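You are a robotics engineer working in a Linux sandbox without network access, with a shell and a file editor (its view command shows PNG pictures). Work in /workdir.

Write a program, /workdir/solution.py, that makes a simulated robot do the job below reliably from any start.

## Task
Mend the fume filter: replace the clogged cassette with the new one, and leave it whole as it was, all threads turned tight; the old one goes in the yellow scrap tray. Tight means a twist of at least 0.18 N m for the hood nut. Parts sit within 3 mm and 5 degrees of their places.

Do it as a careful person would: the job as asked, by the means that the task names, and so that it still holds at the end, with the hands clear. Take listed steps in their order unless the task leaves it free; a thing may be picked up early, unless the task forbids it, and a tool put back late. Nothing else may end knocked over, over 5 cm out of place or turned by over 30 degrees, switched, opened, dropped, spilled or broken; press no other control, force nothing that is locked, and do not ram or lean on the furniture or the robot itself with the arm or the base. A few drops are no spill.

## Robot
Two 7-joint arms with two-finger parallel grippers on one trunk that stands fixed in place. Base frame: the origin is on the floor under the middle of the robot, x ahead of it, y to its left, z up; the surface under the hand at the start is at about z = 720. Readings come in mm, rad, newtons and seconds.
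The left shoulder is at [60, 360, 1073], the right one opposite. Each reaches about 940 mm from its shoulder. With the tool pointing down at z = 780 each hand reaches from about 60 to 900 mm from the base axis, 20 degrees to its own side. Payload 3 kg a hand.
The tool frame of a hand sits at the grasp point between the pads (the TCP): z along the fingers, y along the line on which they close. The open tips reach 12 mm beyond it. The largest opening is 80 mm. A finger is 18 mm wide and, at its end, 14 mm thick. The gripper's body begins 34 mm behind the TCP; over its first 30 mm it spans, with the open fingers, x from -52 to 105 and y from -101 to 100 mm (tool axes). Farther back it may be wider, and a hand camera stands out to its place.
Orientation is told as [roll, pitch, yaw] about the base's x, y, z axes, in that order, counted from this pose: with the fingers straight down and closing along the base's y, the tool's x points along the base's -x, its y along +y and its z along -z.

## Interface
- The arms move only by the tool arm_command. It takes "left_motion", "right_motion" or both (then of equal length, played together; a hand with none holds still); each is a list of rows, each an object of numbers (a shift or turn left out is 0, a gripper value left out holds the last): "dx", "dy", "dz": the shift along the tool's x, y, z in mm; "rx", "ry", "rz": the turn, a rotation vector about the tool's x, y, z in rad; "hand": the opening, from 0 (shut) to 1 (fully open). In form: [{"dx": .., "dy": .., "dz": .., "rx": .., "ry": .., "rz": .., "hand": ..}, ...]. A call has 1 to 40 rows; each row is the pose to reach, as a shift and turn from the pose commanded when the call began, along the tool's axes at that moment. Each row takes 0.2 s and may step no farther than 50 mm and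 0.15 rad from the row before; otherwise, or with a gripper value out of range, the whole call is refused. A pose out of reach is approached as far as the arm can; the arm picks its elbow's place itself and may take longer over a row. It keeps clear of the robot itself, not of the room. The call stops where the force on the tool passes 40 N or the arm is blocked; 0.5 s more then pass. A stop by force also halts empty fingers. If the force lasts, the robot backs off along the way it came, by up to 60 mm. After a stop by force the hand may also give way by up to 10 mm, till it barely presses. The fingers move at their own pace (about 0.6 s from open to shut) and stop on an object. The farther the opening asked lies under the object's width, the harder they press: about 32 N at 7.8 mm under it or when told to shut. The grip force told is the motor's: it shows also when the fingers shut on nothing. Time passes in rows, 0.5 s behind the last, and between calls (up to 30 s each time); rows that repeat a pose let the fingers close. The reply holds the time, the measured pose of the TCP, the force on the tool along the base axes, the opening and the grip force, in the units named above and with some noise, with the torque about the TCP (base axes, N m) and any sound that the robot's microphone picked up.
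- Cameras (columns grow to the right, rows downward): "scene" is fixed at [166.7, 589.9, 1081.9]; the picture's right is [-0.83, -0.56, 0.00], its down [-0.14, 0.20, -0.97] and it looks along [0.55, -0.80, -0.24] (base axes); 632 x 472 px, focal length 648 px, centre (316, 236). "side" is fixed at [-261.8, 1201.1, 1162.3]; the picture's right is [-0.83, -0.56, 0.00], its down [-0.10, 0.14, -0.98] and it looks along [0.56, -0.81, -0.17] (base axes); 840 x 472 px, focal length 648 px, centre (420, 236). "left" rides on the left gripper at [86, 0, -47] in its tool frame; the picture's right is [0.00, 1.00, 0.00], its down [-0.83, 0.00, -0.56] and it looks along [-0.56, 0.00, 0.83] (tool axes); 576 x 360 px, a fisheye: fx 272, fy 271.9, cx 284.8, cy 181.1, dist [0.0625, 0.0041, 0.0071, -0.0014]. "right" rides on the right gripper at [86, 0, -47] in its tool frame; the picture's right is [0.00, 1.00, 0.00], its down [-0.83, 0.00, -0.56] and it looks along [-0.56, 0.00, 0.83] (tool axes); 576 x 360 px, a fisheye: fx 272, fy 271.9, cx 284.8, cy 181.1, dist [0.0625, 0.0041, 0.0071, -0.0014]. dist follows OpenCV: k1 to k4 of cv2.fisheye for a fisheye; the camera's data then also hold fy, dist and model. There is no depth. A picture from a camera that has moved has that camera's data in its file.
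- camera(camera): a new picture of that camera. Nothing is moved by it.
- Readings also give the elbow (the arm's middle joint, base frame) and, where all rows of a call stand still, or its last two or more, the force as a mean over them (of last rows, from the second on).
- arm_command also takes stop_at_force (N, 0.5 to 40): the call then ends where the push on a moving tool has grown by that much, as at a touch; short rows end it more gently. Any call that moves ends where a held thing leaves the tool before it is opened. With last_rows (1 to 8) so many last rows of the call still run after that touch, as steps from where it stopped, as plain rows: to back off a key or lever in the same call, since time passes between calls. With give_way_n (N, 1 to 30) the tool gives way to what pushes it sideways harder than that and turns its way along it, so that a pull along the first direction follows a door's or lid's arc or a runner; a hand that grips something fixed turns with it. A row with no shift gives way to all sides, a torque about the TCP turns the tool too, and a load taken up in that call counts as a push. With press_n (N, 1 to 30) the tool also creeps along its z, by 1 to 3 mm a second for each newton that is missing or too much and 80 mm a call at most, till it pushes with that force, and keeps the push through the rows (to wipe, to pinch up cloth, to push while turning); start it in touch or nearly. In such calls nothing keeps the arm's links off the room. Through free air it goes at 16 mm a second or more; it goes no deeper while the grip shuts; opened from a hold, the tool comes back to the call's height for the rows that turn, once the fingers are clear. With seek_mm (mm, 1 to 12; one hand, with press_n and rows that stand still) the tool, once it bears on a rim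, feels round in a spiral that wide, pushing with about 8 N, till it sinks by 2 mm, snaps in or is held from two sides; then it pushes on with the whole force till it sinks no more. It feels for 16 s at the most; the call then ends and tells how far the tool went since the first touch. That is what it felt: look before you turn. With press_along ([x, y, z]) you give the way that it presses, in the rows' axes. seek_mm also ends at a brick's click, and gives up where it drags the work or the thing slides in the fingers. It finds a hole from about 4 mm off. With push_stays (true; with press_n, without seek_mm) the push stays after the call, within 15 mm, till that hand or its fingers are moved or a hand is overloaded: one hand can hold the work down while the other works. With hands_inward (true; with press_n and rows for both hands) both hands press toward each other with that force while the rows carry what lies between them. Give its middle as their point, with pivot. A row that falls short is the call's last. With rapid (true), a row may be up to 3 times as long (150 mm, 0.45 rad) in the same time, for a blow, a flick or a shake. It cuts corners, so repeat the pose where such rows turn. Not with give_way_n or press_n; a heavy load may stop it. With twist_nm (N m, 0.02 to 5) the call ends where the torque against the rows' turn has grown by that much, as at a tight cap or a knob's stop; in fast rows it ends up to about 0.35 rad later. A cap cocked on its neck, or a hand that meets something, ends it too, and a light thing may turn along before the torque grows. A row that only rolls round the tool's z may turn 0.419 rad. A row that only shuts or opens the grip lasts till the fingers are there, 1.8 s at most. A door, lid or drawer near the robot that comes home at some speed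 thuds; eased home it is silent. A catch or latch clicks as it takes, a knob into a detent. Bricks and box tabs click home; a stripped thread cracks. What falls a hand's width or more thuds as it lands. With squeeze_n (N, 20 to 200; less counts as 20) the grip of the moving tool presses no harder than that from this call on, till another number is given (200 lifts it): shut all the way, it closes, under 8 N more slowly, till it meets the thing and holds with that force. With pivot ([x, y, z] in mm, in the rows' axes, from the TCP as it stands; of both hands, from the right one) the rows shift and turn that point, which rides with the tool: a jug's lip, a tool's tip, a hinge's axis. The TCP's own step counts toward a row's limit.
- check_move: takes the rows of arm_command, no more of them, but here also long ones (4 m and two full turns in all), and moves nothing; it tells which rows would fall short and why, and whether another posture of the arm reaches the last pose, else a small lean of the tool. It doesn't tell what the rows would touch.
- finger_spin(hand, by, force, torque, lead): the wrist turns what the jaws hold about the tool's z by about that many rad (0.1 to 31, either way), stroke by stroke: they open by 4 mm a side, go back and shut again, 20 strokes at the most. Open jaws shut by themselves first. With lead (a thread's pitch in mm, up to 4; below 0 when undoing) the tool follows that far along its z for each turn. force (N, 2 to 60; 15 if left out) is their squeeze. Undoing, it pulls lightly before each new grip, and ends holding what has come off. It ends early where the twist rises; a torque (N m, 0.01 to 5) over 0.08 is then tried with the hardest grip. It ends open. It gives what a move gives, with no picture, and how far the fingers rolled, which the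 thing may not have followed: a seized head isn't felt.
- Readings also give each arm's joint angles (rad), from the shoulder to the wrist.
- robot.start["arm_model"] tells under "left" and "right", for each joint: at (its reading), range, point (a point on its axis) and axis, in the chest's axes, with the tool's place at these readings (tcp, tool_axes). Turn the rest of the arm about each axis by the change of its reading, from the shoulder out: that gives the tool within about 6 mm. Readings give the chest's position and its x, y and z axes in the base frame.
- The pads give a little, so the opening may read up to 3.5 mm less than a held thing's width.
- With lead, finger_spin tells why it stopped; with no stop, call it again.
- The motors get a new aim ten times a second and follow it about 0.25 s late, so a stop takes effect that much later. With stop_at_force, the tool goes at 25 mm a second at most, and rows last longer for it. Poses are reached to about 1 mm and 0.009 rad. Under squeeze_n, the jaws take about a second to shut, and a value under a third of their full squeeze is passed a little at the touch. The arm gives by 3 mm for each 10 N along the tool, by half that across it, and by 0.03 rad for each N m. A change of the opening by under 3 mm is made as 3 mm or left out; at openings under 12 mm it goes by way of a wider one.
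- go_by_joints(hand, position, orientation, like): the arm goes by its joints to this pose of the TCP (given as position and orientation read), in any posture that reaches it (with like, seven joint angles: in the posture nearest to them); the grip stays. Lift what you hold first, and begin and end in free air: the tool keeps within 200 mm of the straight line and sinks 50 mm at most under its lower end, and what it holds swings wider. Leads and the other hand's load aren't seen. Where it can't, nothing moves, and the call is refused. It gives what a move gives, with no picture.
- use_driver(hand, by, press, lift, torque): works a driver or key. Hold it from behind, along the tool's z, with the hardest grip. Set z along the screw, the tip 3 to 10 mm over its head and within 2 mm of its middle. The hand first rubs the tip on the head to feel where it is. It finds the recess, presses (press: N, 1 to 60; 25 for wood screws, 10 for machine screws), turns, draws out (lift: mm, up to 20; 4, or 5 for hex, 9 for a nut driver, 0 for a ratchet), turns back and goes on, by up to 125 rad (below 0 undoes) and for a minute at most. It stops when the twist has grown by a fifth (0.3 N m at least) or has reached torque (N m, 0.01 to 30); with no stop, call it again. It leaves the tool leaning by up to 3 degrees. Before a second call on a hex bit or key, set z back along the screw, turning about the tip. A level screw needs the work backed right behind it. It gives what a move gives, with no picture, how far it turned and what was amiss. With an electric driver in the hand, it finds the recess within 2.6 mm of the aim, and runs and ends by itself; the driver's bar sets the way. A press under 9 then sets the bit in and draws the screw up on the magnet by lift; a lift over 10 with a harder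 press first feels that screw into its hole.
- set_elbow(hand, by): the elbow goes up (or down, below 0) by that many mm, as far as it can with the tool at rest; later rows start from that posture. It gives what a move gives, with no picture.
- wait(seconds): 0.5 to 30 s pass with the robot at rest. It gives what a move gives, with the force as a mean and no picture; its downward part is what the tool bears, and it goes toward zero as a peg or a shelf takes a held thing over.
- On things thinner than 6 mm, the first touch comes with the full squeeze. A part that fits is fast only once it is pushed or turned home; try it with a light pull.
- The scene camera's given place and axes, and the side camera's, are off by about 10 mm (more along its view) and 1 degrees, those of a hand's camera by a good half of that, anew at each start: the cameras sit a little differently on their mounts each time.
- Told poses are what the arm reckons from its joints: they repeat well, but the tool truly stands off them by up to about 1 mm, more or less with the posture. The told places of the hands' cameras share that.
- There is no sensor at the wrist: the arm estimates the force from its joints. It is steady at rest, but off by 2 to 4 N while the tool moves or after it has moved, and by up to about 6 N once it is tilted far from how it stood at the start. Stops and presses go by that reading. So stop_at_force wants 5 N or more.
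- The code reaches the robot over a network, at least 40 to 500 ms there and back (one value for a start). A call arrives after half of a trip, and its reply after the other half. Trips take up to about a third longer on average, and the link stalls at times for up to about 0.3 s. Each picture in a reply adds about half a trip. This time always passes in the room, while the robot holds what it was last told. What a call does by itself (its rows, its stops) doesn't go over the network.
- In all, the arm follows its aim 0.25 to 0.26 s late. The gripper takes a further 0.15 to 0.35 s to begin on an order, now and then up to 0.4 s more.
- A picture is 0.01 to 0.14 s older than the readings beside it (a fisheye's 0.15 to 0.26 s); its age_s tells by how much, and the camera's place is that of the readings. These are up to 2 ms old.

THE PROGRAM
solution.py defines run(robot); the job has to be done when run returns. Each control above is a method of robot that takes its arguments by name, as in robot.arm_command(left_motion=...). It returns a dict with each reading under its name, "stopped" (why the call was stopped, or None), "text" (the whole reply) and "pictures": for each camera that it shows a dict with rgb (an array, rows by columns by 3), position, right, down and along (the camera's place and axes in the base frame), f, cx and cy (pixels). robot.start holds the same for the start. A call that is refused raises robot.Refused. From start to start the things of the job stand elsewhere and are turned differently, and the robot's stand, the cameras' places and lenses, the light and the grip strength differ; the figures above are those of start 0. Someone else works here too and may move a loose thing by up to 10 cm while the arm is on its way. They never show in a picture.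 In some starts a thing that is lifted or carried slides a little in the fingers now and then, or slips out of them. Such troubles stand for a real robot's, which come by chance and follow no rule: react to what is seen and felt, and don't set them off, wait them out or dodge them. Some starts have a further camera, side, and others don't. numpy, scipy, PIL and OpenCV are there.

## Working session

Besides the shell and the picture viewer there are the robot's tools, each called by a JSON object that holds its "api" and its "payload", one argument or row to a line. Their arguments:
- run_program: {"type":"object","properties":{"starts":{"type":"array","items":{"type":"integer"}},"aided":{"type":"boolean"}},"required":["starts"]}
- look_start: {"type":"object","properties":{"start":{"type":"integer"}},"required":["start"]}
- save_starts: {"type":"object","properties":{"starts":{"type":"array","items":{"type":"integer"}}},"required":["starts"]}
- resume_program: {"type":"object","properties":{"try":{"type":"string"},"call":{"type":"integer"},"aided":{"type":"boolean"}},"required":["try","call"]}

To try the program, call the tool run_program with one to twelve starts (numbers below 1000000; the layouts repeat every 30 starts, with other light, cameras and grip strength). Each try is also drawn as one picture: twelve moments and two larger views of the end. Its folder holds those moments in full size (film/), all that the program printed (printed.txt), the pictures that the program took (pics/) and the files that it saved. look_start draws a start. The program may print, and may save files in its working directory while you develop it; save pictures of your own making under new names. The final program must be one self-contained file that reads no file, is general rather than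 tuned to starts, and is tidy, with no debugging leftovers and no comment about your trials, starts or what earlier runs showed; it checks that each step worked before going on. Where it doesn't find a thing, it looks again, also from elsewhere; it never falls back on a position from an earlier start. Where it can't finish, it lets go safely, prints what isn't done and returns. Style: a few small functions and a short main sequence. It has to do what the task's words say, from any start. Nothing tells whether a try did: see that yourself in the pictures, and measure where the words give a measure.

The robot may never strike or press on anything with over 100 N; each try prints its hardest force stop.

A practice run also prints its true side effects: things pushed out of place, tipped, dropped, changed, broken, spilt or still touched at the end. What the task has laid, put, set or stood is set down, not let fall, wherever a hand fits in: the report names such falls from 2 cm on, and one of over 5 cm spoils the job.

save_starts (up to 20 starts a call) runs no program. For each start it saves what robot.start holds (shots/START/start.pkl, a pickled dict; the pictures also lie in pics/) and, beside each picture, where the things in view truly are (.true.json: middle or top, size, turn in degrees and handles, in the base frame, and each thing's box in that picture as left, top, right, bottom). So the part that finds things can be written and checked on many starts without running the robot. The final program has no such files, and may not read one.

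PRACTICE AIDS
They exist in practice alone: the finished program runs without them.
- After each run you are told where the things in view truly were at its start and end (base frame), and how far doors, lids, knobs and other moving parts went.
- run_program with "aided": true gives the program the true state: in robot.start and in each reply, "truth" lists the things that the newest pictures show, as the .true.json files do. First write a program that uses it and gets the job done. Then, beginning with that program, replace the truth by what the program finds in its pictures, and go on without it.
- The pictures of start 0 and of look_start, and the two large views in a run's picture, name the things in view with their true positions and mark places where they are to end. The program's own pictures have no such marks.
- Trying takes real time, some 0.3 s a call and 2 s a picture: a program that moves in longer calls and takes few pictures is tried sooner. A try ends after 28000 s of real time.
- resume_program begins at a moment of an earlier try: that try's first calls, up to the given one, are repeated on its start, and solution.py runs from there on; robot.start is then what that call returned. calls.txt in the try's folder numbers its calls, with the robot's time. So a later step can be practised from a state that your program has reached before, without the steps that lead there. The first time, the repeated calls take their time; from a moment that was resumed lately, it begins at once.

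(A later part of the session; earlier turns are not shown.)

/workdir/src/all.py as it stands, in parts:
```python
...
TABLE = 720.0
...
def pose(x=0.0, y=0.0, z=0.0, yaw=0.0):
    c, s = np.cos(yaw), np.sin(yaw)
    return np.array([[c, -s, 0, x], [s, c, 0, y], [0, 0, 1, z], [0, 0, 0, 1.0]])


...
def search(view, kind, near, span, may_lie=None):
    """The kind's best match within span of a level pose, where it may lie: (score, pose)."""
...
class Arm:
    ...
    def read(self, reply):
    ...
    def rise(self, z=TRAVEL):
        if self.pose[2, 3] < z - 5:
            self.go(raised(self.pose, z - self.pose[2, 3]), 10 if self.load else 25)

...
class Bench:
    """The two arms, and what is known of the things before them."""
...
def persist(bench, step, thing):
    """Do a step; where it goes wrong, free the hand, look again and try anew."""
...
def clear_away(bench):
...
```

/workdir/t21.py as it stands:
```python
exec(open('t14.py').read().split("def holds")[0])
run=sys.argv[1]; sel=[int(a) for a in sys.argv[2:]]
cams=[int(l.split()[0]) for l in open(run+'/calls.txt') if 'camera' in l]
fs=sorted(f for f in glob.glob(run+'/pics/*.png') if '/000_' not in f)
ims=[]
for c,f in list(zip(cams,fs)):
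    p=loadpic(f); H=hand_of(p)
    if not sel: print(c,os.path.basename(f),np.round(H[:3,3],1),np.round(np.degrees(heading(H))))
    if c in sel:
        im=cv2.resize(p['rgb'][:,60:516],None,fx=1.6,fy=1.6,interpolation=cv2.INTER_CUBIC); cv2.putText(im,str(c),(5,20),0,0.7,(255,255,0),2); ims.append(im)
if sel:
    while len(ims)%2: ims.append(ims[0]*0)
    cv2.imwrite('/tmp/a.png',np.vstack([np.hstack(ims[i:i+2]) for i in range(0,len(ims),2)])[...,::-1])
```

View /workdir/runs/042_start204/film.png

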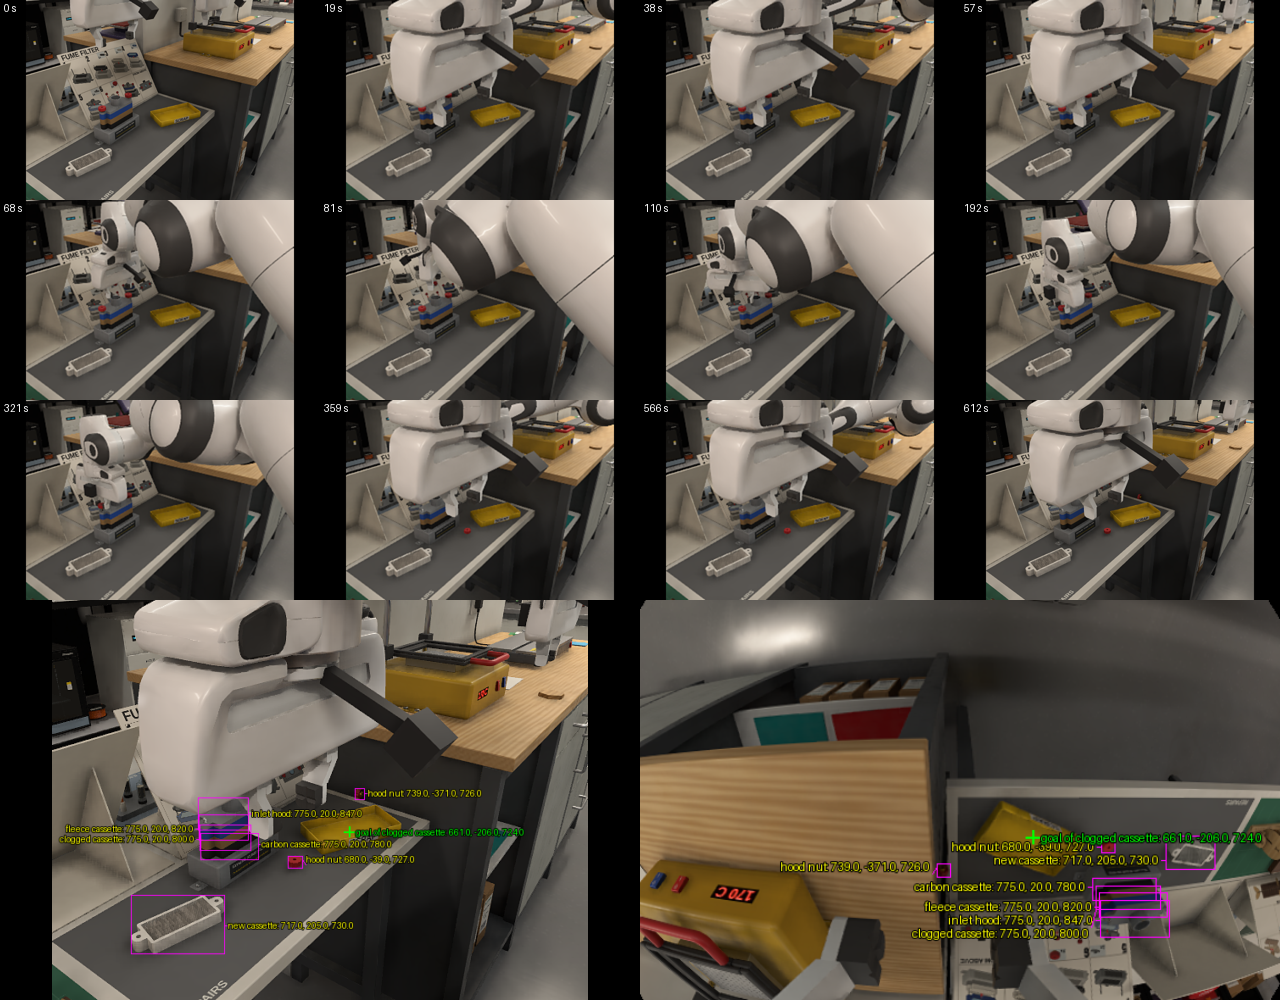

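```bash
cd /workdir; for f in $(grep -l "slipped" runs/0*/log.txt); do echo "== $f"; grep -B4 -A12 "slipped" $f | grep -v "search\|refine\|go short" | cut -c1-170 | head -12; done; grep -l slipped runs/0*/printed.txt | while read f; do echo $f $(grep slipped $f); done
```

```text
== runs/013_start3/log.txt
4953.3 #523   hold_over slide 5.5 hold [5.4 -1.2 -0.4][0.0 0.0 30.0] est-true [1.0 -5.6 9.5] dyaw 4.1 tilt 2
4954.7 #524   lower True off [0.6 -0.7 20.8] F[0.9 0.3 1.0] M[-0.03 0.11 0.06] w 24.6 est-true [1.0 -5.4 9.4] dyaw 4.1 tilt 2
4958.8 #525 !! Mishap the hood nut slipped out of the fingers in seek
4958.8 #525 !! Stuck no try with the hood nut worked in persist
4968.2 #530 END last goal [380.0 -350.0 1100.0][0.0 0.0 0.0]
== runs/018_start44/log.txt
 214.8 #54   spin -31 rolled -12.566 5  [675.0 235.0 857.3][-0.5 0.4 120.4] [(91, 850), (-90, 845)] 
 277.4 #55   spin -31 rolled -12.566 5  [674.5 235.0 859.3][-0.3 0.3 120.8] [(90, 851), (-90, 845)] 
 295.4 #56   spin -31 rolled -3.142 2 it has come off its thread and is still  [674.8 235.0 864.4][-0.5 0.3 120.7] [(-90, 857), (-90, 845)] 
 296.6 #57 DROP hood nut from +26
 299.2 #59 !! Mishap the hood nut slipped out of the fingers in take
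 299.2 #59 --- recover hood nut
 302.4 #63   locate hood nut [675.8 233.9 861.0][0.0 0.0 -89.3] est-true [0.8 -2.1 2.5] dyaw 0.7 tilt 0
 302.4 #63 carry left grip [0.0 0.0 0.0][0.0 0.0 30.0] goal [660.5 320.2 735.0][0.0 0.0 -120.3] ease 10.0 set_down
 313.0 #68   locate hood nut [674.0 237.3 861.0][0.0 0.0 -89.3] est-true [-1.0 1.3 2.5] dyaw 0.7 tilt 0
 317.0 #71   lower False off [-0.1 -0.1 0.3] F[-1.1 0.0 1.4] M[-0.04 -0.15 -0.12] w 49.0 
 392.2 #73   spin -31 rolled -15.725 7  [674.0 236.9 863.2][0.0 -0.1 122.6] [(-88, 851), (-90, 845)] 
 462.6 #74   spin -31 rolled -12.584 6  [675.3 234.8 865.2][0.1 0.1 121.7] [(-88, 851), (-90, 845)] 
== runs/018_start52/log.txt
 159.3 #53   spin -31 rolled -15.533 6  [725.3 185.8 855.5][0.8 0.0 110.3] [(80, 848), (-90, 845)] 
 221.7 #54   spin -31 rolled -12.566 5  [725.4 185.5 857.6][0.5 -0.1 110.9] [(81, 850), (-90, 845)] 
 281.3 #55   spin -31 rolled -12.566 5 it has come off its thread and is still  [725.0 186.7 864.5][0.1 0.2 110.8] [(81, 857), (-90, 845)] 
 283.0 #56 DROP hood nut from +50
 286.0 #58 !! Mishap the hood nut slipped out of the fingers in take
 286.0 #58 --- recover hood nut
 288.8 #61   locate hood nut [726.4 184.7 861.0][0.0 0.0 -99.2] est-true [1.4 -1.3 2.5] dyaw -1.2 tilt 0
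 288.8 #61 carry left grip [0.0 0.0 0.0][0.0 0.0 30.0] goal [621.0 139.9 735.0][0.0 0.0 -29.9] ease 10.0 set_down
 299.9 #66   locate hood nut [725.5 187.6 861.0][0.0 0.0 -99.2] est-true [0.5 1.6 2.5] dyaw -1.2 tilt 0
 304.7 #69   lower False off [-0.1 0.4 -0.4] F[-1.2 -0.6 -0.4] M[0.09 -0.02 0.08] w 49.0 
 380.2 #71   spin -31 rolled -15.725 7  [724.6 187.1 863.0][0.0 0.7 113.5] [(83, 851), (-90, 845)] 
 449.2 #72   spin -31 rolled -12.584 6  [724.9 186.2 865.7][0.1 0.6 112.7] [(83, 851), (-90, 845)] 
== runs/018_start58/log.txt
 174.9 #56   spin -31 rolled -15.01 6  [774.9 85.9 855.6][-0.2 0.4 81.7] [(51, 848), (-90, 845)] 
 251.0 #57   spin -31 rolled -15.882 6  [774.6 86.2 859.0][-0.7 0.4 92.1] [(-118, 850), (-90, 845)] 
 296.8 #58   spin -31 rolled -9.425 4 it has come off its thread and is still  [774.4 86.0 866.2][-0.3 0.2 92.1] [(62, 857), (-90, 845)] 
 298.6 #59 DROP hood nut from +50
 301.9 #61 !! Mishap the hood nut slipped out of the fingers in take
 301.9 #61 --- recover hood nut
 305.1 #64   locate hood nut [774.6 84.9 861.0][0.0 0.0 -117.9] est-true [-0.4 -1.1 2.5] dyaw 0.1 tilt 0
 305.1 #64 carry left grip [0.0 0.0 0.0][0.0 0.0 60.0] goal [749.4 170.5 735.0][0.0 0.0 -149.9] ease 10.0 set_down
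 315.1 #68   locate hood nut [773.5 88.1 861.0][0.0 0.0 -117.9] est-true [-1.5 2.1 2.5] dyaw 0.1 tilt 0
 320.3 #71   lower False off [-0.4 0.4 -0.4] F[-0.5 -0.3 -0.8] M[-0.09 -0.08 -0.11] w 49.0 
 396.7 #73   spin -31 rolled -15.202 7  [774.8 85.2 863.2][0.1 -0.7 94.3] [(64, 851), (-90, 845)] 
 467.5 #74   spin -31 rolled -12.409 6  [774.7 85.7 865.0][0.1 -0.4 83.5] [(64, 851), (-90, 845)] 
== runs/020_start51/log.txt
 543.6 #105   locate inlet hood [824.2 170.9 838.0][0.0 0.0 89.9] est-true [-0.8 0.9 0.0] dyaw -0.1 tilt 0
 549.5 #108   lower False off [-0.1 0.0 -0.7] F[-0.4 1.9 -1.1] M[-0.17 -0.10 0.06] w 58.9 
 553.1 #110 STOP stopped in row 5 (left hand): the held thing left the tool; the commanded pose is now the measured one
 553.1 #110 !! Mishap the inlet hood slipped out of the fingers in move
 553.1 #110 --- recover inlet hood
 555.6 #113   locate inlet hood [824.3 170.6 838.0][0.0 0.0 89.3] est-true [-0.7 0.6 0.0] dyaw -0.7 tilt 0
 555.6 #113 carry left grip [0.0 0.0 15.0][0.0 0.0 180.0] goal [679.6 400.5 728.0][0.0 0.0 59.9] ease 10.0 set_down
 560.8 #117   locate inlet hood [824.2 170.9 838.0][0.0 0.0 89.2] est-true [-0.8 0.9 0.0] dyaw -0.8 tilt 0
 566.9 #120   lower False off [-0.3 -0.0 0.3] F[0.5 2.9 -2.1] M[-0.23 -0.03 0.04] w 59.3 
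 570.2 #122   taken F[-0.9 1.0 -2.6] M[-0.13 -0.15 -0.05] w 35.3 est-true [-0.3 1.0 0.4] dyaw -0.7 tilt 0
== runs/020_start54/log.txt
 727.9 #194 carry left grip [4.0 -0.0 -1.0][0.0 0.0 180.0] goal [774.4 19.1 830.0][0.0 0.0 90.0] ease 10.0 put_on_rods
 739.0 #200   locate fleece cassette [610.5 199.2 740.0][0.0 0.0 90.3] est-true [-0.5 0.2 0.0] dyaw 0.3 tilt 0
 745.0 #203   lower False off [0.1 -0.0 0.4] F[-1.8 -2.3 0.6] M[0.50 0.02 -0.10] w 80.1 
 749.9 #205 STOP stopped in row 10 (left hand): the held thing left the tool; the commanded pose is now the measured one
 749.9 #205 !! Mishap the fleece cassette slipped out of the fingers in move
 749.9 #205 --- recover fleece cassette
 753.9 #209   locate fleece cassette [612.3 199.1 740.0][0.0 0.0 89.1] est-true [0.3 0.1 0.0] dyaw 0.1 tilt 0
 753.9 #209 carry left grip [4.0 -0.0 -1.0][0.0 0.0 180.0] goal [774.4 19.1 830.0][0.0 0.0 90.0] ease 10.0 put_on_rods
 762.5 #213   locate fleece cassette [612.1 198.7 740.0][0.0 0.0 89.1] est-true [0.1 -0.3 0.0] dyaw 0.1 tilt 0
 768.4 #216   lower False off [0.2 0.6 -0.6] F[0.8 -3.5 0.3] M[0.54 0.03 0.00] w 79.9 
 774.6 #218   taken F[-0.3 -1.9 -2.1] M[0.42 0.17 -0.14] w 55.2 est-true [0.1 0.7 -0.7] dyaw 0.1 tilt 0
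 781.1 #223   hold_over slide 2.2 hold [4.0 -0.0 1.0][0.0 0.0 -180.0] est-true [0.3 0.6 0.1] dyaw -0.0 tilt 0
== runs/028_start128/log.txt
 299.2 #60   spin -31 rolled -12.566 5 it has come off its thread and is still  [776.0 86.9 862.9][-0.1 -0.3 91.5] [(62, 857), (-90, 845)] 
 300.7 #61   taken F[-0.7 -0.9 -1.2] M[-0.03 -0.06 0.04] w 25.1 est-true [1.0 1.0 -1.5] dyaw -0.5 tilt 1
 306.1 #62 STOP stopped in row 24 (left hand): the held thing left the tool; the commanded pose is now the measured one
 306.1 #62 SOUND ['heard: thud']
 306.1 #62 !! Mishap the hood nut slipped out of the fingers in move
 306.1 #62 --- recover hood nut
 308.7 #65   locate hood nut [718.6 202.4 735.0][0.0 0.0 83.3] est-true [1.6 0.4 0.5] dyaw -8.7 tilt 0
 308.7 #65 carry left grip [0.0 0.0 0.0][0.0 0.0 180.0] goal [671.2 20.3 735.0][0.0 0.0 -179.8] ease 10.0 set_down
 319.6 #70   locate hood nut [718.0 202.8 735.0][0.0 0.0 83.3] est-true [1.0 0.8 0.5] dyaw -8.7 tilt 0
 324.7 #73   lower False off [-0.5 0.1 -0.4] F[-1.0 0.8 0.6] M[-0.18 -0.06 0.11] w 49.0 
 330.2 #75   taken F[-1.0 0.7 -1.7] M[-0.25 -0.15 0.00] w 25.5 est-true [0.5 0.9 -0.4] dyaw -8.7 tilt 0
 332.7 #76 STOP stopped in row 10 (left hand): the held thing left the tool; the commanded pose is now the measured one
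== runs/029_start128/log.txt
 529.6 #89   spin -31 rolled -12.741 5 it has come off its thread and is still  [775.1 -46.3 864.1][-0.1 0.4 -129.1] [(-29, 727), (81, 856)] 
 531.0 #90   taken F[0.5 -0.2 -0.4] M[-0.13 0.18 -0.06] w 25.1 est-true [0.9 0.3 0.1] dyaw -0.1 tilt 1
 533.6 #91 DROP park hood nut at [-232 132] tray
 535.0 #92 SOUND ['heard: thud']
 538.1 #94 !! Mishap the hood nut slipped out of the fingers in hold_over
 538.1 #94 --- recover hood nut
 540.7 #97   locate hood nut [644.7 -214.3 739.0][0.0 0.0 -99.0] est-true [-0.3 -1.3 0.5] dyaw 0.0 tilt 0
 540.7 #97 carry right grip [0.0 0.0 0.0][0.0 0.0 90.0] goal [752.0 -259.3 735.0][0.0 0.0 -29.8] ease 8.7 set_down
 557.9 #103   locate hood nut [645.8 -213.1 739.0][0.0 0.0 -99.0] est-true [0.8 -0.1 0.5] dyaw 0.0 tilt 0
 562.9 #106   lower False off [-0.2 -0.5 0.5] F[1.7 -0.5 1.3] M[0.06 0.15 -0.16] w 49.0 
 568.4 #108   taken F[0.2 0.8 -0.5] M[-0.17 -0.05 0.05] w 24.8 est-true [0.4 -0.8 0.9] dyaw -0.3 tilt 0
 579.7 #113   hold_over slide 2.4 hold [0.0 -0.0 0.0][0.0 0.0 -90.0] est-true [0.8 -0.0 2.6] dyaw 0.2 tilt 0
== runs/029_start150/log.txt
 511.3 #89   spin -31 rolled -9.425 4 it has come off its thread and is still  [724.9 -94.8 870.3][1.3 -0.7 -129.0] [(-31, 727), (81, 857)] 
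 512.5 #90   taken F[0.1 0.3 -0.6] M[-0.03 0.01 -0.16] w 24.8 est-true [0.3 0.6 5.5] dyaw -0.0 tilt 3
 514.5 #91 DROP park hood nut at [-238 7] tray
 515.7 #92 SOUND ['heard: thud']
 518.7 #94 !! Mishap the hood nut slipped out of the fingers in hold_over
 518.7 #94 --- recover hood nut
 521.2 #97   locate hood nut [719.9 -267.9 739.0][0.0 0.0 -99.0] est-true [-0.1 -0.9 0.5] dyaw -0.0 tilt 0
 521.2 #97 carry right grip [0.0 0.0 0.0][0.0 0.0 90.0] goal [600.0 210.5 735.0][0.0 0.0 0.2] ease 7.7 set_down
 538.2 #103   locate hood nut [721.1 -266.0 739.0][0.0 0.0 -99.0] est-true [1.1 1.0 0.5] dyaw -0.0 tilt 0
 543.2 #106   lower False off [0.2 0.6 -0.3] F[0.3 0.3 0.8] M[-0.10 -0.01 0.03] w 49.0 
 548.7 #108   taken F[0.0 -0.1 0.8] M[-0.08 -0.08 -0.02] w 25.0 est-true [0.9 0.2 -0.5] dyaw -0.1 tilt 0
 561.6 #113   hold_over slide 0.8 hold [0.0 -0.0 0.0][0.0 0.0 -90.0] est-true [0.2 0.8 -0.6] dyaw 0.2 tilt 0
== runs/029_start154/log.txt
 302.2 #60   spin -31 rolled -15.708 6 it has come off its thread and is still  [674.8 85.9 864.7][-0.2 0.0 100.7] [(-110, 856), (-90, 845)] 
 303.6 #61   taken F[1.2 0.3 -2.2] M[0.06 0.10 -0.09] w 25.0 est-true [-0.6 -0.2 0.8] dyaw 0.6 tilt 1
 306.4 #62 DROP park hood nut at [138 2] 
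 307.6 #63 SOUND ['heard: thud']
 310.5 #65 !! Mishap the hood nut slipped out of the fingers in hold_over
 310.5 #65 --- recover hood nut
 313.0 #68   locate hood nut [673.7 158.1 735.0][0.0 0.0 175.4] est-true [-0.3 -0.9 0.5] dyaw 0.4 tilt 0
 313.0 #68   way_out left [0.0 0.0 12.0][0.0 0.0 120.0] goal [678.7 149.5 735.0][0.0 0.0 175.4] ease -5.0
 324.4 #73   locate hood nut [673.7 157.9 735.0][0.0 0.0 175.4] est-true [-0.3 -1.1 0.5] dyaw 0.4 tilt 0
 329.5 #75   lower True off [0.7 -0.4 6.0] F[-0.6 0.8 1.2] M[-0.12 0.00 -0.04] w 12.0 
 330.5 #76   move {'press_n': 5} False [678.5 150.7 747.0][0.4 0.1 -64.4] F[-2.4 1.3 4.5] M[0.01 -0.10 -0.15] w 12.0
 333.0 #79   locate hood nut [678.3 151.1 735.0][0.0 0.0 175.4] est-true [-0.7 -0.9 0.5] dyaw 0.4 tilt 0
== runs/029_start157/log.txt
 288.0 #61   spin -31 rolled -9.425 4 it has come off its thread and is still  [675.1 135.5 864.8][-0.7 0.2 -119.0] [(61, 856), (-90, 845)] 
 289.5 #62   taken F[0.2 0.9 -0.4] M[0.06 0.04 -0.22] w 25.1 est-true [-0.3 -0.3 1.2] dyaw -0.0 tilt 1
 294.5 #63 DROP park hood nut at [-89 9] 
 295.7 #64 SOUND ['heard: thud']
 298.9 #66 !! Mishap the hood nut slipped out of the fingers in hold_over
 298.9 #66 --- recover hood nut
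 306.9 #72   locate hood nut [721.4 33.1 735.0][0.0 0.0 100.2] est-true [46.4 29.1 -117.5] dyaw 10.2 tilt 0
 306.9 #72 carry left grip [0.0 0.0 0.0][0.0 0.0 -120.0] goal [680.3 289.6 735.0][0.0 0.0 59.9] ease -24.3 set_down
 322.9 #75 !! Mishap the left hand did not get where it was sent in go
 322.9 #75 --- recover hood nut
== runs/029_start160/log.txt
 294.3 #63   spin -31 rolled -3.142 2 it has come off its thread and is still  [674.0 134.9 863.4][0.0 0.2 110.9] [(81, 858), (-90, 845)] 
 295.6 #64   taken F[-1.1 -0.9 -0.4] M[0.09 0.04 -0.07] w 25.1 est-true [-1.4 -1.4 -1.5] dyaw -0.1 tilt 0
 297.6 #65 DROP park hood nut at [39 44] 
 298.8 #66 SOUND ['heard: thud']
 301.7 #68 !! Mishap the hood nut slipped out of the fingers in hold_over
 301.7 #68 --- recover hood nut
 304.3 #71   locate hood nut [523.4 108.6 735.0][0.0 0.0 -144.9] no truth
 304.3 #71 ===== park hood nut
 304.3 #71 carry right grip [0.0 0.0 0.0][0.0 0.0 0.0] goal [568.9 -10.7 735.0][0.0 0.0 -0.5] ease 10.0 set_down
 317.3 #76   locate hood nut [675.7 1.8 853.0][0.0 0.0 89.5] no truth
 322.4 #79   lower False off [0.7 0.1 -0.8] F[0.2 -0.4 1.1] M[0.17 0.01 0.28] w 49.0 
--
== runs/029_start163/log.txt
 289.6 #63   spin -31 rolled -12.566 5 it has come off its thread and is still  [725.0 36.2 864.4][-0.4 0.1 81.5] [(51, 856), (-90, 845)] 
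 291.0 #64   taken F[1.5 1.7 -1.3] M[-0.25 0.12 0.11] w 24.9 est-true [-0.4 0.2 0.3] dyaw 0.4 tilt 1
 293.1 #65 DROP park hood nut at [142 -2] 
 294.7 #66 SOUND ['heard: thud']
 297.8 #68 !! Mishap the hood nut slipped out of the fingers in hold_over
 297.8 #68 --- recover hood nut
 300.6 #71   locate hood nut [729.2 113.2 735.0][0.0 0.0 -174.8] est-true [1.2 0.2 0.5] dyaw 0.2 tilt 0
 300.6 #71   way_out left [0.0 0.0 12.0][0.0 0.0 60.0] goal [729.2 173.2 735.0][0.0 0.0 -174.8] ease -1.1
 314.1 #76   locate hood nut [729.1 112.9 735.0][0.0 0.0 -174.8] est-true [1.1 -0.1 0.5] dyaw 0.2 tilt 0
 319.4 #78   lower True off [0.8 -0.4 6.3] F[-0.2 2.4 0.2] M[-0.19 0.02 0.08] w 12.0 
 322.7 #79   move {'press_n': 5} False [729.0 171.8 747.1][0.2 -0.3 -114.4] F[0.3 -0.6 6.1] M[-0.09 0.10 0.17] w 12.0
 325.3 #82   locate hood nut [728.5 172.7 735.0][0.0 0.0 -174.8] est-true [0.5 0.7 0.5] dyaw -0.8 tilt 0
== runs/037_start210/log.txt
 636.4 #150   locate clogged cassette [723.9 -28.5 810.0][0.0 0.0 89.8] est-true [-1.1 1.5 0.0] dyaw -0.2 tilt 0
 643.0 #153   lower False off [0.2 -0.3 0.0] F[-0.5 -0.4 -0.2] M[0.13 -0.06 0.13] w 80.0 
 646.4 #155 STOP stopped in row 5 (right hand): the held thing left the tool; the commanded pose is now the measured one
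 646.4 #155 !! Mishap the clogged cassette slipped out of the fingers in move
 646.4 #155 --- recover clogged cassette
 650.3 #159   locate clogged cassette [724.9 -28.7 810.0][0.0 0.0 89.9] est-true [-1.1 1.3 0.0] dyaw -0.1 tilt 0
 656.9 #162   locate scrap tray [698.9 -264.4 745.0][0.0 0.0 91.6] est-true [-1.1 1.6 0.5] dyaw -0.4 tilt 0
 656.9 #162 carry right grip [-4.0 0.0 -1.0][0.0 0.0 0.0] goal [698.9 -264.4 744.0][0.0 0.0 91.6] ease 10.0 put_in_tray
 665.9 #167   locate clogged cassette [725.0 -28.5 810.0][0.0 0.0 89.9] est-true [-1.0 1.5 0.0] dyaw -0.1 tilt 0
 672.5 #170   lower False off [0.2 0.3 -0.1] F[0.1 -0.6 1.7] M[0.18 0.12 0.09] w 79.8 
 677.0 #172   taken F[-0.3 -0.4 -0.7] M[0.09 0.09 -0.11] w 55.2 est-true [0.3 2.3 0.1] dyaw 0.0 tilt 0
== runs/042_start204/log.txt
 565.9 #89   spin -31 rolled -12.566 5 it has come off its thread and is still  [774.6 -45.8 866.9][-0.1 -0.5 -139.0] [(-30, 727), (70, 856)] 
 567.6 #90   taken F[1.0 0.2 -1.5] M[0.11 0.21 -0.06] w 24.8 est-true [-0.7 0.1 1.5] dyaw 1.0 tilt 1
 573.2 #91 STOP stopped in row 23 (right hand): the held thing left the tool; the commanded pose is now the measured one
 573.2 #91 SOUND ['heard: thud']
 573.2 #91 !! Mishap the hood nut slipped out of the fingers in move
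 573.2 #91 --- recover hood nut
 602.2 #109 !! Stuck the hood nut is nowhere to be seen in locate
 612.3 #113 END last goal [380.0 350.0 1100.0][0.0 0.0 0.0]
runs/013_start3/printed.txt Trying again: the hood nut slipped out of the fingers.
runs/018_start44/printed.txt Trying again: the hood nut slipped out of the fingers. Trying again: the hood nut slipped out of the fingers. Trying again: the hood nut slipped out of the fingers. Trying again: the inlet hood slipped out of the fingers. Trying again: the fleece cassette slipped out of the fingers. Trying again: the clogged cassette slipped out of the fingers. Trying again: the new cassette slipped out of the fingers. Trying again: the fleece cassette slipped out of the fingers. Trying again: the fleece cassette slipped out of the fingers. Trying again: the inlet hood slipped out of the fingers. Trying again: the hood nut slipped out of the fingers. Trying again: the hood nut slipped out of the fingers.
runs/018_start52/printed.txt Trying again: the hood nut slipped out of the fingers. Trying again: the hood nut slipped out of the fingers. Trying again: the inlet hood slipped out of the fingers.
runs/018_start58/printed.txt Trying again: the hood nut slipped out of the fingers. Trying again: the hood nut slipped out of the fingers. Trying again: the inlet hood slipped out of the fingers. Trying again: the fleece cassette slipped out of the fingers. Trying again: the clogged cassette slipped out of the fingers. Trying again: the new cassette slipped out of the fingers. Trying again: the fleece cassette slipped out of the fingers. Trying again: the inlet hood slipped out of the fingers. Trying again: the hood nut slipped out of the fingers. Trying again: the hood nut slipped out of the fingers.
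runs/020_start51/printed.txt Trying again: the inlet hood slipped out of the fingers.
runs/020_start54/printed.txt Trying again: the fleece cassette slipped out of the fingers.
runs/028_start128/printed.txt Trying again: the hood nut slipped out of the fingers. Trying again: the hood nut slipped out of the fingers. Trying again: the hood nut slipped out of the fingers.
runs/029_start128/printed.txt Trying again: the hood nut slipped out of the fingers. Trying again: the inlet hood slipped out of the fingers. Trying again: the fleece cassette slipped out of the fingers. Trying again: the new cassette slipped out of the fingers.
runs/029_start150/printed.txt Trying again: the hood nut slipped out of the fingers. Trying again: the inlet hood slipped out of the fingers. Trying again: the fleece cassette slipped out of the fingers. Trying again: the fleece cassette slipped out of the fingers. Trying again: the inlet hood slipped out of the fingers.
runs/029_start154/printed.txt Trying again: the hood nut slipped out of the fingers. Trying again: the hood nut slipped out of the fingers. Trying again: the fleece cassette slipped out of the fingers. Trying again: the clogged cassette slipped out of the fingers.
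runs/029_start157/printed.txt Trying again: the hood nut slipped out of the fingers.
runs/029_start160/printed.txt Trying again: the hood nut slipped out of the fingers. Trying again: the hood nut slipped out of the fingers. Trying again: the clogged cassette slipped out of the fingers. Trying again: the clogged cassette slipped out of the fingers. Trying again: the new cassette slipped out of the fingers. Trying again: the new cassette slipped out of the fingers. Trying again: the hood nut slipped out of the fingers. Trying again: the hood nut slipped out of the fingers.
runs/029_start163/printed.txt Trying again: the hood nut slipped out of the fingers. Trying again: the hood nut slipped out of the fingers. Trying again: the inlet hood slipped out of the fingers. Trying again: the clogged cassette slipped out of the fingers.
runs/030_start204/printed.txt Trying again: the fleece cassette slipped out of the fingers.
runs/030_start206/printed.txt Trying again: the inlet hood slipped out of the fingers. Trying again: the inlet hood slipped out of the fingers.
runs/030_start208/printed.txt Trying again: the new cassette slipped out of the fingers.
runs/037_start210/printed.txt Trying again: the clogged cassette slipped out of the fingers.
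runs/042_start204/printed.txt Trying again: the hood nut slipped out of the fingers.
```

```bash
cd /workdir; sed -n 118,144p runs/037_start210/log.txt | cut -c1-180; sed -n 272,284p runs/037_start210/calls.txt | cut -c1-140; grep -n "way_out\|!!\|moved\|fingertips\|lower True\|press_n" runs/042_start201/log.txt | cut -c1-200; ls dev
```

```text
 822.7 #245   hold_over slide 3.2 hold [0.0 0.0 -15.0][0.0 0.0 0.0] est-true [-0.1 1.4 0.6] dyaw -0.1 tilt 0
 825.9 #246   lower False off [1.0 0.0 3.3] F[-1.7 0.1 5.1] M[0.00 0.08 -0.08] w 35.0 est-true [-0.1 1.6 0.3] dyaw 0.0 tilt 0
 829.4 #248   go short [724.9 -28.5 918.3][-0.2 0.1 90.0] [724.5 -28.7 914.6][-0.2 0.1 90.0]
 830.5 #250    refine 0.50 [-0.8 0.4 0.4 -0.3 -0.7 -0.1]
 830.5 #250   seated est-true [-1.1 1.6 0.0] dyaw -0.1 tilt 0 [(-59, 727), (-30, 727)]
 830.5 #250 ===== refit hood nut
 830.5 #250 carry right grip [0.0 0.0 0.0][0.0 0.0 -30.0] goal [723.8 -94.4 853.0][0.0 0.0 89.9] ease 10.0 start_thread
 842.1 #255   locate hood nut [607.8 202.7 735.0][0.0 0.0 120.2] est-true [-1.2 1.7 0.5] dyaw -0.8 tilt 0
 847.1 #258   lower False off [-0.0 0.1 0.2] F[-1.3 0.3 2.0] M[-0.02 -0.04 -0.02] w 49.0 
 853.0 #260   taken F[-0.3 -0.6 -0.4] M[-0.01 0.03 -0.04] w 24.8 est-true [-0.7 1.5 0.4] dyaw 0.1 tilt 0
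 858.8 #264    refine 0.66 [-0.3 1.1 -0.6 -0.0 0.0 -0.0]
 860.0 #265   hold_over slide 1.3 hold [0.0 0.0 0.0][0.0 0.0 30.0] est-true [0.4 2.3 0.6] dyaw 0.1 tilt 0
 861.8 #266   lower True off [0.9 -0.9 10.0] F[2.4 -2.9 0.2] M[0.21 0.09 0.03] w 24.8 est-true [-0.3 0.7 1.5] dyaw 0.1 tilt 0
 865.8 #267   seek stopped in row 2 (right hand): it sank and bears again, or is held from two sides; the commanded pose is now the measured one [724.7 -95.3 860.0][-0.4 0.0 60.1] 
 869.8 #268   move {'press_n': 5} False [724.8 -95.0 859.9][0.0 -0.3 -54.4] F[-1.8 -2.0 5.3] M[0.05 0.18 0.01] w 24.8
 871.4 #269   move {'stop_at_force': 6} True [724.8 -95.0 859.9][-0.1 -0.3 -54.4] F[0.3 -0.9 0.1] M[0.07 0.10 -0.02] w 24.8
 873.8 #271 ===== refit hood nut
 873.8 #271 carry left grip [0.0 0.0 0.0][0.0 0.0 -150.0] goal [723.9 36.0 853.0][0.0 0.0 90.2] ease 10.0 start_thread
 887.9 #277    search z 853 span 130 -> 0.00
 887.9 #277    search z 861 span 130 -> 0.00
 887.9 #277   locate hood nut [654.2 -58.2 735.0][0.0 0.0 149.9] est-true [-0.8 -0.2 0.5] dyaw -3.1 tilt 0
 887.9 #277 !! Mishap the hood nut has moved in approach
 887.9 #277 --- recover hood nut
 892.7 #281    search z 853 span 130 -> 0.10
 892.7 #281    search z 861 span 130 -> 0.06
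 892.7 #281   locate hood nut [654.3 -58.5 735.0][0.0 0.0 149.9] est-true [-0.7 -0.5 0.5] dyaw -3.1 tilt 0
 892.7 #281   way_out right [8.7 5.0 12.0][0.0 0.0 -150.0] goal [619.7 -38.5 735.0][0.0 0.0 149.9] ease -0.5
272 877.2 s arm_command
273 880.6 s arm_command
274 885.6 s arm_command
275 886.8 s arm_command
276 887.9 s wait
277 888.2 s camera
278 889.9 s arm_command
279 891.6 s arm_command
280 892.7 s wait
281 892.9 s camera
282 897.5 s arm_command
283 900.7 s arm_command
284 905.3 s arm_command
22: 311.1 #68   lower True off [0.5 0.1 12.2] F[0.9 -2.9 0.9] M[0.41 0.07 -0.04] w 24.8 est-true [0.3 0.9 1.7] dyaw 0.2 tilt 1
38: 538.6 #96   lower True off [1.3 0.3 10.6] F[0.3 -3.0 0.6] M[0.31 -0.12 -0.03] w 24.8 est-true [-0.3 0.8 0.1] dyaw 0.4 tilt 1
51: 574.2 #116   lower True off [0.1 0.1 10.2] F[-0.1 -2.6 0.7] M[0.12 -0.12 0.03] w 35.0 est-true [-0.1 2.2 0.2] dyaw 0.3 tilt 0
62: 611.6 #137   lower True off [0.2 -0.1 9.7] F[-0.3 -1.6 -0.3] M[0.22 -0.02 0.05] w 55.2 est-true [-0.1 1.3 -0.3] dyaw 0.3 tilt 0
75: 668.1 #163   lower True off [0.4 0.5 10.1] F[0.1 -1.9 0.6] M[0.13 0.20 0.04] w 55.2 est-true [0.7 1.4 0.1] dyaw -0.6 tilt 0
85: 720.4 #188   lower True off [0.1 -0.1 22.6] F[1.1 -3.0 0.5] M[0.30 -0.02 0.10] w 55.2 est-true [0.5 0.8 -0.4] dyaw 0.1 tilt 0
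96: 778.1 #210   lower True off [0.1 0.0 12.5] F[1.5 -1.6 0.7] M[0.17 0.13 -0.08] w 55.2 est-true [0.5 0.9 -0.5] dyaw -0.0 tilt 0
105: 811.6 #221 !! Mishap the inlet hood has moved in approach
109: 816.8 #225   way_out left [0.0 0.0 38.0][0.0 0.0 -150.0] goal [644.1 43.2 728.0][0.0 0.0 91.1] ease 10.0
113: 832.1 #232 !! Mishap the fingertips missed the inlet hood in drag
131: 888.3 #266   lower True off [0.5 0.4 3.2] F[-1.3 -1.9 1.8] M[0.23 -0.05 0.18] w 35.0 est-true [-0.1 1.3 0.2] dyaw 0.3 tilt 0
143: 924.5 #286   lower True off [-0.1 0.0 9.1] F[0.3 -1.9 1.1] M[0.16 -0.06 0.09] w 24.8 est-true [-0.2 0.8 0.6] dyaw 0.0 tilt 0
145: 935.9 #288   move {'press_n': 5} False [827.0 104.4 860.9][1.0 1.1 -173.1] F[7.9 -5.9 2.7] M[-0.05 -0.26 0.01] w 24.8
154: 969.2 #307   lower True off [0.5 0.0 9.4] F[0.0 -1.8 1.4] M[-0.10 0.01 0.04] w 24.8 est-true [-0.2 0.9 0.9] dyaw 0.0 tilt 0
156: 976.8 #309   move {'press_n': 5} False [826.2 236.1 861.3][0.1 0.6 -174.8] F[3.4 -4.1 3.5] M[0.30 0.16 0.27] w 24.8
cal.pkl
drop.py
drop2.py
e1.py
e2.py
e3.py
e4.py
e5.py
e6.py
e7.py
e8.py
e9.py
exp_131.py
exp_131b.py
exp_131c.py
exp_131d.py
exp_134.py
exp_135.py
exp_bear.py
exp_height.py
exp_twist.py
final_v3.py
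final_v4.py
hooks.py
lib0.py
src_v1
src_v2
src_v3
src_v4
src_v5
sub.py
vis0.py
```

```bash
cd /workdir; sed -n 100,135p runs/042_start201/log.txt | cut -c1-190; cat > dev/exp_slant.py <<'E'

def _run(robot):
    bench = Bench(robot)
    L, R = bench.arms
    L.mount = np.r_[2.11, .51, -4.85, np.radians([-.62, -.26, -.07])]; L.filter = pose(724.1, -30.0, TABLE, np.radians(90.2))
    R.mount = np.r_[4.36, .72, .55, np.radians([-.30, .29, -.11])]; R.filter = pose(723.9, -28.4, TABLE, np.radians(89.9))
    bench.filter = R.filter; bench.working = L
    for t in bench.things[:6]: t.pose = bench.filter @ t.seat
    bench.tray.pose = pose(699, -264.4, 745, np.radians(91.6)); bench.clogged.pose = bench.tray.pose @ pose(z=-1)
    bench.nuts[0].pose = pose(654.3, -58.5, 735, np.radians(149.9))
    L.rise()
    steps = [(refit, bench.nuts[0])]
    for s in steps: persist(bench, *s)
    clear_away(bench)
E
cat src/all.py dev/hooks.py dev/exp_slant.py > solution.py
```

```text
 800.8 #215   seated est-true [-0.6 0.9 0.0] dyaw 1.2 tilt 0 [(-120, 727), (-30, 727)]
 800.8 #215 ===== refit inlet hood
 800.8 #215 carry left grip [0.0 0.0 15.0][0.0 0.0 180.0] goal [824.4 170.9 838.0][0.0 0.0 90.2] ease 10.0 put_on_rods
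 811.6 #221    search z 728 span 130 -> 0.32
 811.6 #221   locate inlet hood [650.1 24.2 728.0][0.0 0.0 91.6] est-true [3.1 -130.8 0.0] dyaw 0.6 tilt 0
 811.6 #221 !! Mishap the inlet hood has moved in approach
 811.6 #221 --- recover inlet hood
 816.8 #225    search z 728 span 130 -> 0.34
 816.8 #225   locate inlet hood [649.3 23.9 728.0][0.0 0.0 91.1] est-true [2.3 -131.1 0.0] dyaw 0.1 tilt 0
 816.8 #225   way_out left [0.0 0.0 38.0][0.0 0.0 -150.0] goal [644.1 43.2 728.0][0.0 0.0 91.1] ease 10.0
 826.0 #230    search z 728 span 130 -> 0.34
 826.0 #230   locate inlet hood [647.3 23.4 728.0][0.0 0.0 89.9] est-true [0.3 -131.6 0.0] dyaw -1.1 tilt 0
 832.1 #232   lower False off [0.2 0.8 0.2] F[1.1 -0.5 1.1] M[-0.10 0.11 0.09] w 12.1 
 832.1 #232 !! Mishap the fingertips missed the inlet hood in drag
 832.1 #232 --- recover inlet hood
 836.5 #236    search z 728 span 130 -> 0.33
 836.5 #236   locate inlet hood [647.6 23.9 728.0][0.0 0.0 90.1] est-true [0.6 -131.1 0.0] dyaw -0.9 tilt 0
 838.8 #238    search z 735 span 130 -> 0.00
 843.1 #241   locate hood nut [808.6 320.7 735.0][0.0 0.0 60.2] est-true [-0.4 0.7 0.5] dyaw 0.2 tilt 0
 845.2 #243    search z 853 span 130 -> 0.52
 845.2 #243    search z 861 span 130 -> 0.44
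 845.2 #243   locate hood nut [730.8 190.5 735.0][0.0 0.0 150.4] est-true [0.8 0.5 0.5] dyaw 0.4 tilt 0
 847.1 #245    search z 728 span 130 -> 0.22
 851.8 #248   locate inlet hood [646.0 155.4 728.0][0.0 0.0 91.2] est-true [-1.0 0.4 0.0] dyaw 0.2 tilt 0
 856.0 #250   locate scrap tray [725.1 -82.0 745.0][0.0 0.0 78.7] est-true [2.1 1.0 0.5] dyaw 0.7 tilt 0
 856.0 #250 carry left grip [0.0 0.0 15.0][0.0 0.0 180.0] goal [824.4 170.9 838.0][0.0 0.0 90.2] ease 10.0 put_on_rods
 867.6 #255   locate inlet hood [646.6 156.5 728.0][0.0 0.0 91.2] est-true [-0.4 1.5 0.0] dyaw 0.2 tilt 0
 873.4 #258   lower False off [-0.1 -0.4 -0.1] F[-0.8 -1.1 0.5] M[0.08 -0.06 0.06] w 59.2 
 879.1 #260   taken F[1.7 -1.9 -1.0] M[0.13 0.18 -0.05] w 35.0 est-true [0.7 1.3 -0.4] dyaw 0.3 tilt 0
 883.3 #264    refine 0.52 [0.2 -0.8 0.2 0.0 -1.7 0.2]
 884.8 #265   hold_over slide 2.2 hold [-0.0 -0.0 -15.0][0.0 0.0 -180.0] est-true [0.3 0.6 0.0] dyaw -0.4 tilt 0
 888.3 #266   lower True off [0.5 0.4 3.2] F[-1.3 -1.9 1.8] M[0.23 -0.05 0.18] w 35.0 est-true [-0.1 1.3 0.2] dyaw 0.3 tilt 0
 892.4 #270    refine 0.63 [1.0 0.2 0.3 0.1 0.6 0.3]
 892.4 #270   seated est-true [-0.6 -0.1 0.0] dyaw 0.2 tilt 0 [(-120, 727), (-30, 727)]
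 892.4 #270 ===== refit hood nut
 892.4 #270 carry left grip [0.0 0.0 2.0][0.0 0.0 -150.0] goal [824.7 104.9 853.0][0.0 0.0 90.2] ease 1.8 start_thread
```

{"api": "resume_program", "payload": {
  "try": "037_start210",
  "call": 281,
  "aided": true
}}

```text
start 210: the program ran to its end; ended at 985 s after 47 calls; force stops 0; side effects: none; picture: runs/043_start210/film.png
truly, at the start (base frame, mm): carbon cassette middle [725.0, -30.0, 780.0], turned -90.0 degrees; new cassette middle [634.0, 123.0, 730.0], turned -175.0 degrees; fleece cassette middle [725.0, -30.0, 820.0], turned -90.0 degrees; inlet hood middle [725.0, -30.0, 847.0], turned -90.0 degrees; hood nut middle [725.0, 36.0, 845.0], turned -90.0 degrees; hood nut middle [725.0, -96.0, 845.0], turned -90.0 degrees; clogged cassette middle [725.0, -30.0, 800.0], turned -90.0 degrees; yellow scrap tray top [700.0, -266.0, 724.0], turned -88.0 degrees; whale rib middle [625.0, 394.0, 770.0], turned -90.0 degrees; whale rib middle [624.0, 358.0, 750.0], turned -90.0 degrees; whale rib middle [625.0, 430.0, 757.0], turned -90.0 degrees; yellow scrap tray middle [700.0, -266.0, 732.0], turned -88.0 degrees; rib comb middle [625.0, 430.0, 729.0], turned -90.0 degrees; whale rib middle [625.0, 466.0, 743.0], turned -90.0 degrees; whale rib middle [625.0, 502.0, 766.0], turned -90.0 degrees; leaflet middle [911.0, 250.0, 853.0], turned 90.0 degrees
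truly, at the end (base frame, mm): carbon cassette middle [725.0, -30.0, 780.0], turned -90.0 degrees; new cassette middle [724.0, -31.0, 800.0], turned 90.0 degrees; fleece cassette middle [725.0, -29.0, 820.0], turned -90.0 degrees; inlet hood middle [725.0, -30.0, 847.0], turned -90.0 degrees; hood nut middle [725.0, 36.0, 851.0], turned -174.0 degrees; hood nut middle [725.0, -96.0, 851.0], turned 156.0 degrees; clogged cassette middle [699.0, -266.0, 734.0], turned -89.0 degrees; yellow scrap tray top [700.0, -266.0, 724.0], turned -88.0 degrees; whale rib middle [625.0, 394.0, 770.0], turned -90.0 degrees; whale rib middle [624.0, 358.0, 750.0], turned -90.0 degrees; whale rib middle [625.0, 430.0, 757.0], turned -90.0 degrees; whale rib middle [625.0, 502.0, 766.0], turned -90.0 degrees; whale rib middle [625.0, 466.0, 743.0], turned -90.0 degrees
```

```bash
cd /workdir; cut -c1-200 runs/043_start210/log.txt; python3 t21.py runs/043_start210 | tail -12; python3 t21.py runs/042_start201 | sed -n '/^21[0-9]/,/^256/p'
```

```text
   0.0 #0 ===== refit hood nut
   0.0 #0 carry left grip [3.5 2.0 3.0][0.0 -21.8 -150.0] goal [679.1 111.7 735.0][0.0 0.0 89.9] ease 10.0 set_down
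 903.5 #5    search z 853 span 130 -> 0.00
 903.5 #5    search z 861 span 130 -> 0.00
 903.5 #5   locate hood nut [653.4 -58.3 735.0][0.0 0.0 149.9] est-true [-1.6 -0.3 0.5] dyaw -3.1 tilt 0
 908.9 #8   lower False off [-0.1 -0.2 0.3] F[-0.3 1.5 1.1] M[-0.26 -0.05 0.23] w 49.2 
 915.0 #10   taken F[-0.4 0.8 1.1] M[-0.11 0.00 0.04] w 24.8 est-true [-1.7 0.5 -0.0] dyaw -2.9 tilt 0
 925.5 #14    refine 0.54 [-0.1 -0.4 0.0 -0.0 0.0 -0.0]
 926.8 #15   hold_over slide 0.5 hold [2.6 0.0 -4.3][11.3 -18.7 148.1] est-true [-0.5 2.0 -0.1] dyaw -2.5 tilt 0
 929.8 #16   lower True off [0.2 -0.6 10.0] F[-0.6 1.4 0.1] M[-0.10 -0.01 0.09] w 24.8 est-true [-0.6 1.1 -0.5] dyaw -2.9 tilt 0
 933.7 #20   locate hood nut [679.3 110.2 735.0][0.0 0.0 90.1] est-true [-0.7 0.2 0.5] dyaw -1.9 tilt 0
 933.7 #20 carry left grip [0.0 0.0 2.0][0.0 0.0 180.0] goal [723.9 36.0 853.0][0.0 0.0 120.2] ease 10.0 start_thread
 945.0 #26   locate hood nut [679.3 110.1 735.0][0.0 0.0 90.1] est-true [-0.7 0.1 0.5] dyaw -1.9 tilt 0
 950.0 #29   lower False off [-0.6 0.1 -0.3] F[-1.2 1.8 2.3] M[-0.05 -0.22 0.14] w 48.8 
 955.6 #31   taken F[-0.7 -0.1 1.6] M[-0.10 -0.26 -0.04] w 24.8 est-true [0.4 0.4 0.5] dyaw -0.9 tilt 0
 959.7 #35    refine 0.65 [-0.4 -0.6 -0.1 -0.0 0.0 -0.0]
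 961.0 #36   hold_over slide 0.7 hold [-0.0 -0.0 -2.0][0.0 0.0 -180.0] est-true [-0.1 0.4 0.5] dyaw -1.4 tilt 0
 963.2 #37   lower True off [0.7 0.6 9.6] F[0.2 -0.9 1.1] M[0.17 -0.08 0.05] w 24.8 est-true [-0.4 0.6 1.1] dyaw -0.7 tilt 0
 966.7 #38   seek stopped in row 2 (left hand): it sank and bears again, or is held from two sides; the commanded pose is now the measured one [724.6 36.6 861.5][-0.2 0.2 -59.7] [0.0, 0.0, 0.0] F[-0.1
 970.7 #39   move {'press_n': 5} False [726.1 36.1 861.3][0.0 0.0 -174.6] F[0.9 1.0 3.7] M[0.02 -0.45 0.17] w 24.8
 972.2 #40   move {'stop_at_force': 6} True [726.1 36.1 861.3][0.0 0.0 -174.7] F[1.0 -0.3 0.0] M[-0.07 -0.35 0.17] w 24.8
 984.5 #47 END last goal [380.0 -350.0 1100.0][0.0 0.0 0.0]
2 311_left.png [617.3  -7.9 899.7] -0.0
6 317_left.png [649.2 -58.9 793.5] 0.0
9 326_left.png [676.5 115.  778. ] -60.0
12 332_left.png [675.7 114.8 792.9] -60.0
15 338_left.png [678.1 108.8 791.4] -90.0
18 348_left.png [723.6  36.1 881.5] -60.0
215 244_left.png [822.2 171.7 886.8] -93.0
221 250_left.png [648.1  79.6 798.6] -90.0
225 254_left.png [647.8  78.5 900. ] -90.0
230 259_left.png [648.1  24.4 820.9] -60.0
236 265_left.png [646.3  23.6 899.9] -60.0
238 267_left.png [646.3  23.6 899.9] -60.0
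241 271_left.png [ 798.   301.9 1075.3] -0.0
243 273_left.png [ 798.   301.9 1075.3] -0.0
245 275_left.png [ 798.   301.9 1075.1] -0.0
248 278_left.png [ 683.3  -41.6 1076.1] 0.0
250 280_left.png [ 683.3  -41.6 1076. ] 0.0
255 285_left.png [645.5 155.2 797.7] -89.0
264 294_left.png [823.3 170.4 886.3] -90.0
270 301_left.png [823.1 171.5 918.2] -90.0
275 306_left.png [731.8 190.4 792.5] 0.0
284 315_left.png [823.9 104.8 880.1] -60.0
296 328_left.png [807.6 321.  791.6] -90.0
305 337_left.png [823.5 236.7 882. ] -60.0
349 387_left.png [824.2 236.7 923. ] -55.0
362 400_left.png [824.  105.  921.8] -83.0
375 414_left.png [824.6 238.7 922.1] -102.0
388 427_left.png [823.6 104.9 921.7] -84.0
```

```bash
cd /workdir; python3 t21.py runs/042_start201 221 225 230 248; python3 - <<'E'
import re,glob,numpy as np,collections
res=collections.defaultdict(list)
for f in sorted(glob.glob('runs/0*/log.txt')):
    if int(f.split('/')[1][:3])<25: continue
    L=open(f).read().splitlines()
    for i,l in enumerate(L):
        m=re.search(r'#(\d+)\s+locate (.+?) \[(\S+) (\S+) (\S+)\].*est-true \[(\S+) (\S+) (\S+)\]',l)
        if m:
            err=np.hypot(float(m[6]),float(m[7])); z=float(m[5]); sc=None
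            j=i-1
            while j>=0 and ('#'+m[1]+' ') in L[j]:
                k=re.search(r'search z (\d+) span (\d+) -> (\S+)',L[j])
                if k and abs(float(k[1])-z)<5: sc=(float(k[3]),int(k[2]))
                j-=1
            res[m[2]].append((err,sc,f.split('/')[1],m[1]))
for k,v in res.items():
    print(k,len(v),'true-low:',sorted(s[0] for e,s,_,_ in v if e<6 and s)[:25])
    print('     false:',[(round(e),s,f,c) for e,s,f,c in v if e>=6][:14])
E
```

```text
scrap tray 61 true-low: []
     false: []
new cassette 54 true-low: [0.47]
     false: []
hood nut 175 true-low: [0.43, 0.45, 0.55]
     false: [(372, (0.43, 450), '028_start128', '142'), (364, (0.37, 130), '028_start128', '146'), (414, (0.34, 130), '028_start128', '153'), (375, (0.41, 130), '028_start128', '161'), (378, (0.39, 130), '028_start128', '165'), (370, (0.39, 130), '028_start128', '169'), (370, (0.42, 450), '028_start128', '176'), (362, (0.35, 130), '028_start128', '180'), (107, (0.41, 450), '029_start150', '426'), (107, (0.38, 130), '029_start150', '429'), (57, (0.49, 450), '029_start150', '439'), (57, (0.46, 130), '029_start150', '442'), (57, (0.48, 130), '029_start150', '444'), (57, (0.48, 450), '029_start150', '457')]
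inlet hood 68 true-low: [0.42, 0.42, 0.44, 0.46, 0.46, 0.51, 0.52]
     false: [(307, (0.36, 450), '029_start150', '309'), (307, (0.36, 130), '029_start150', '315'), (304, (0.37, 450), '029_start150', '333'), (303, (0.35, 130), '029_start150', '336'), (131, (0.32, 130), '042_start201', '221'), (131, (0.34, 130), '042_start201', '225'), (132, (0.34, 130), '042_start201', '230'), (131, (0.33, 130), '042_start201', '236')]
fleece cassette 46 true-low: [0.39, 0.45, 0.48, 0.5, 0.51, 0.51, 0.52, 0.52]
     false: []
clogged cassette 47 true-low: [0.46, 0.5, 0.51, 0.51, 0.51, 0.55, 0.55]
     false: [(15, (0.48, 130), '029_start154', '185')]
```

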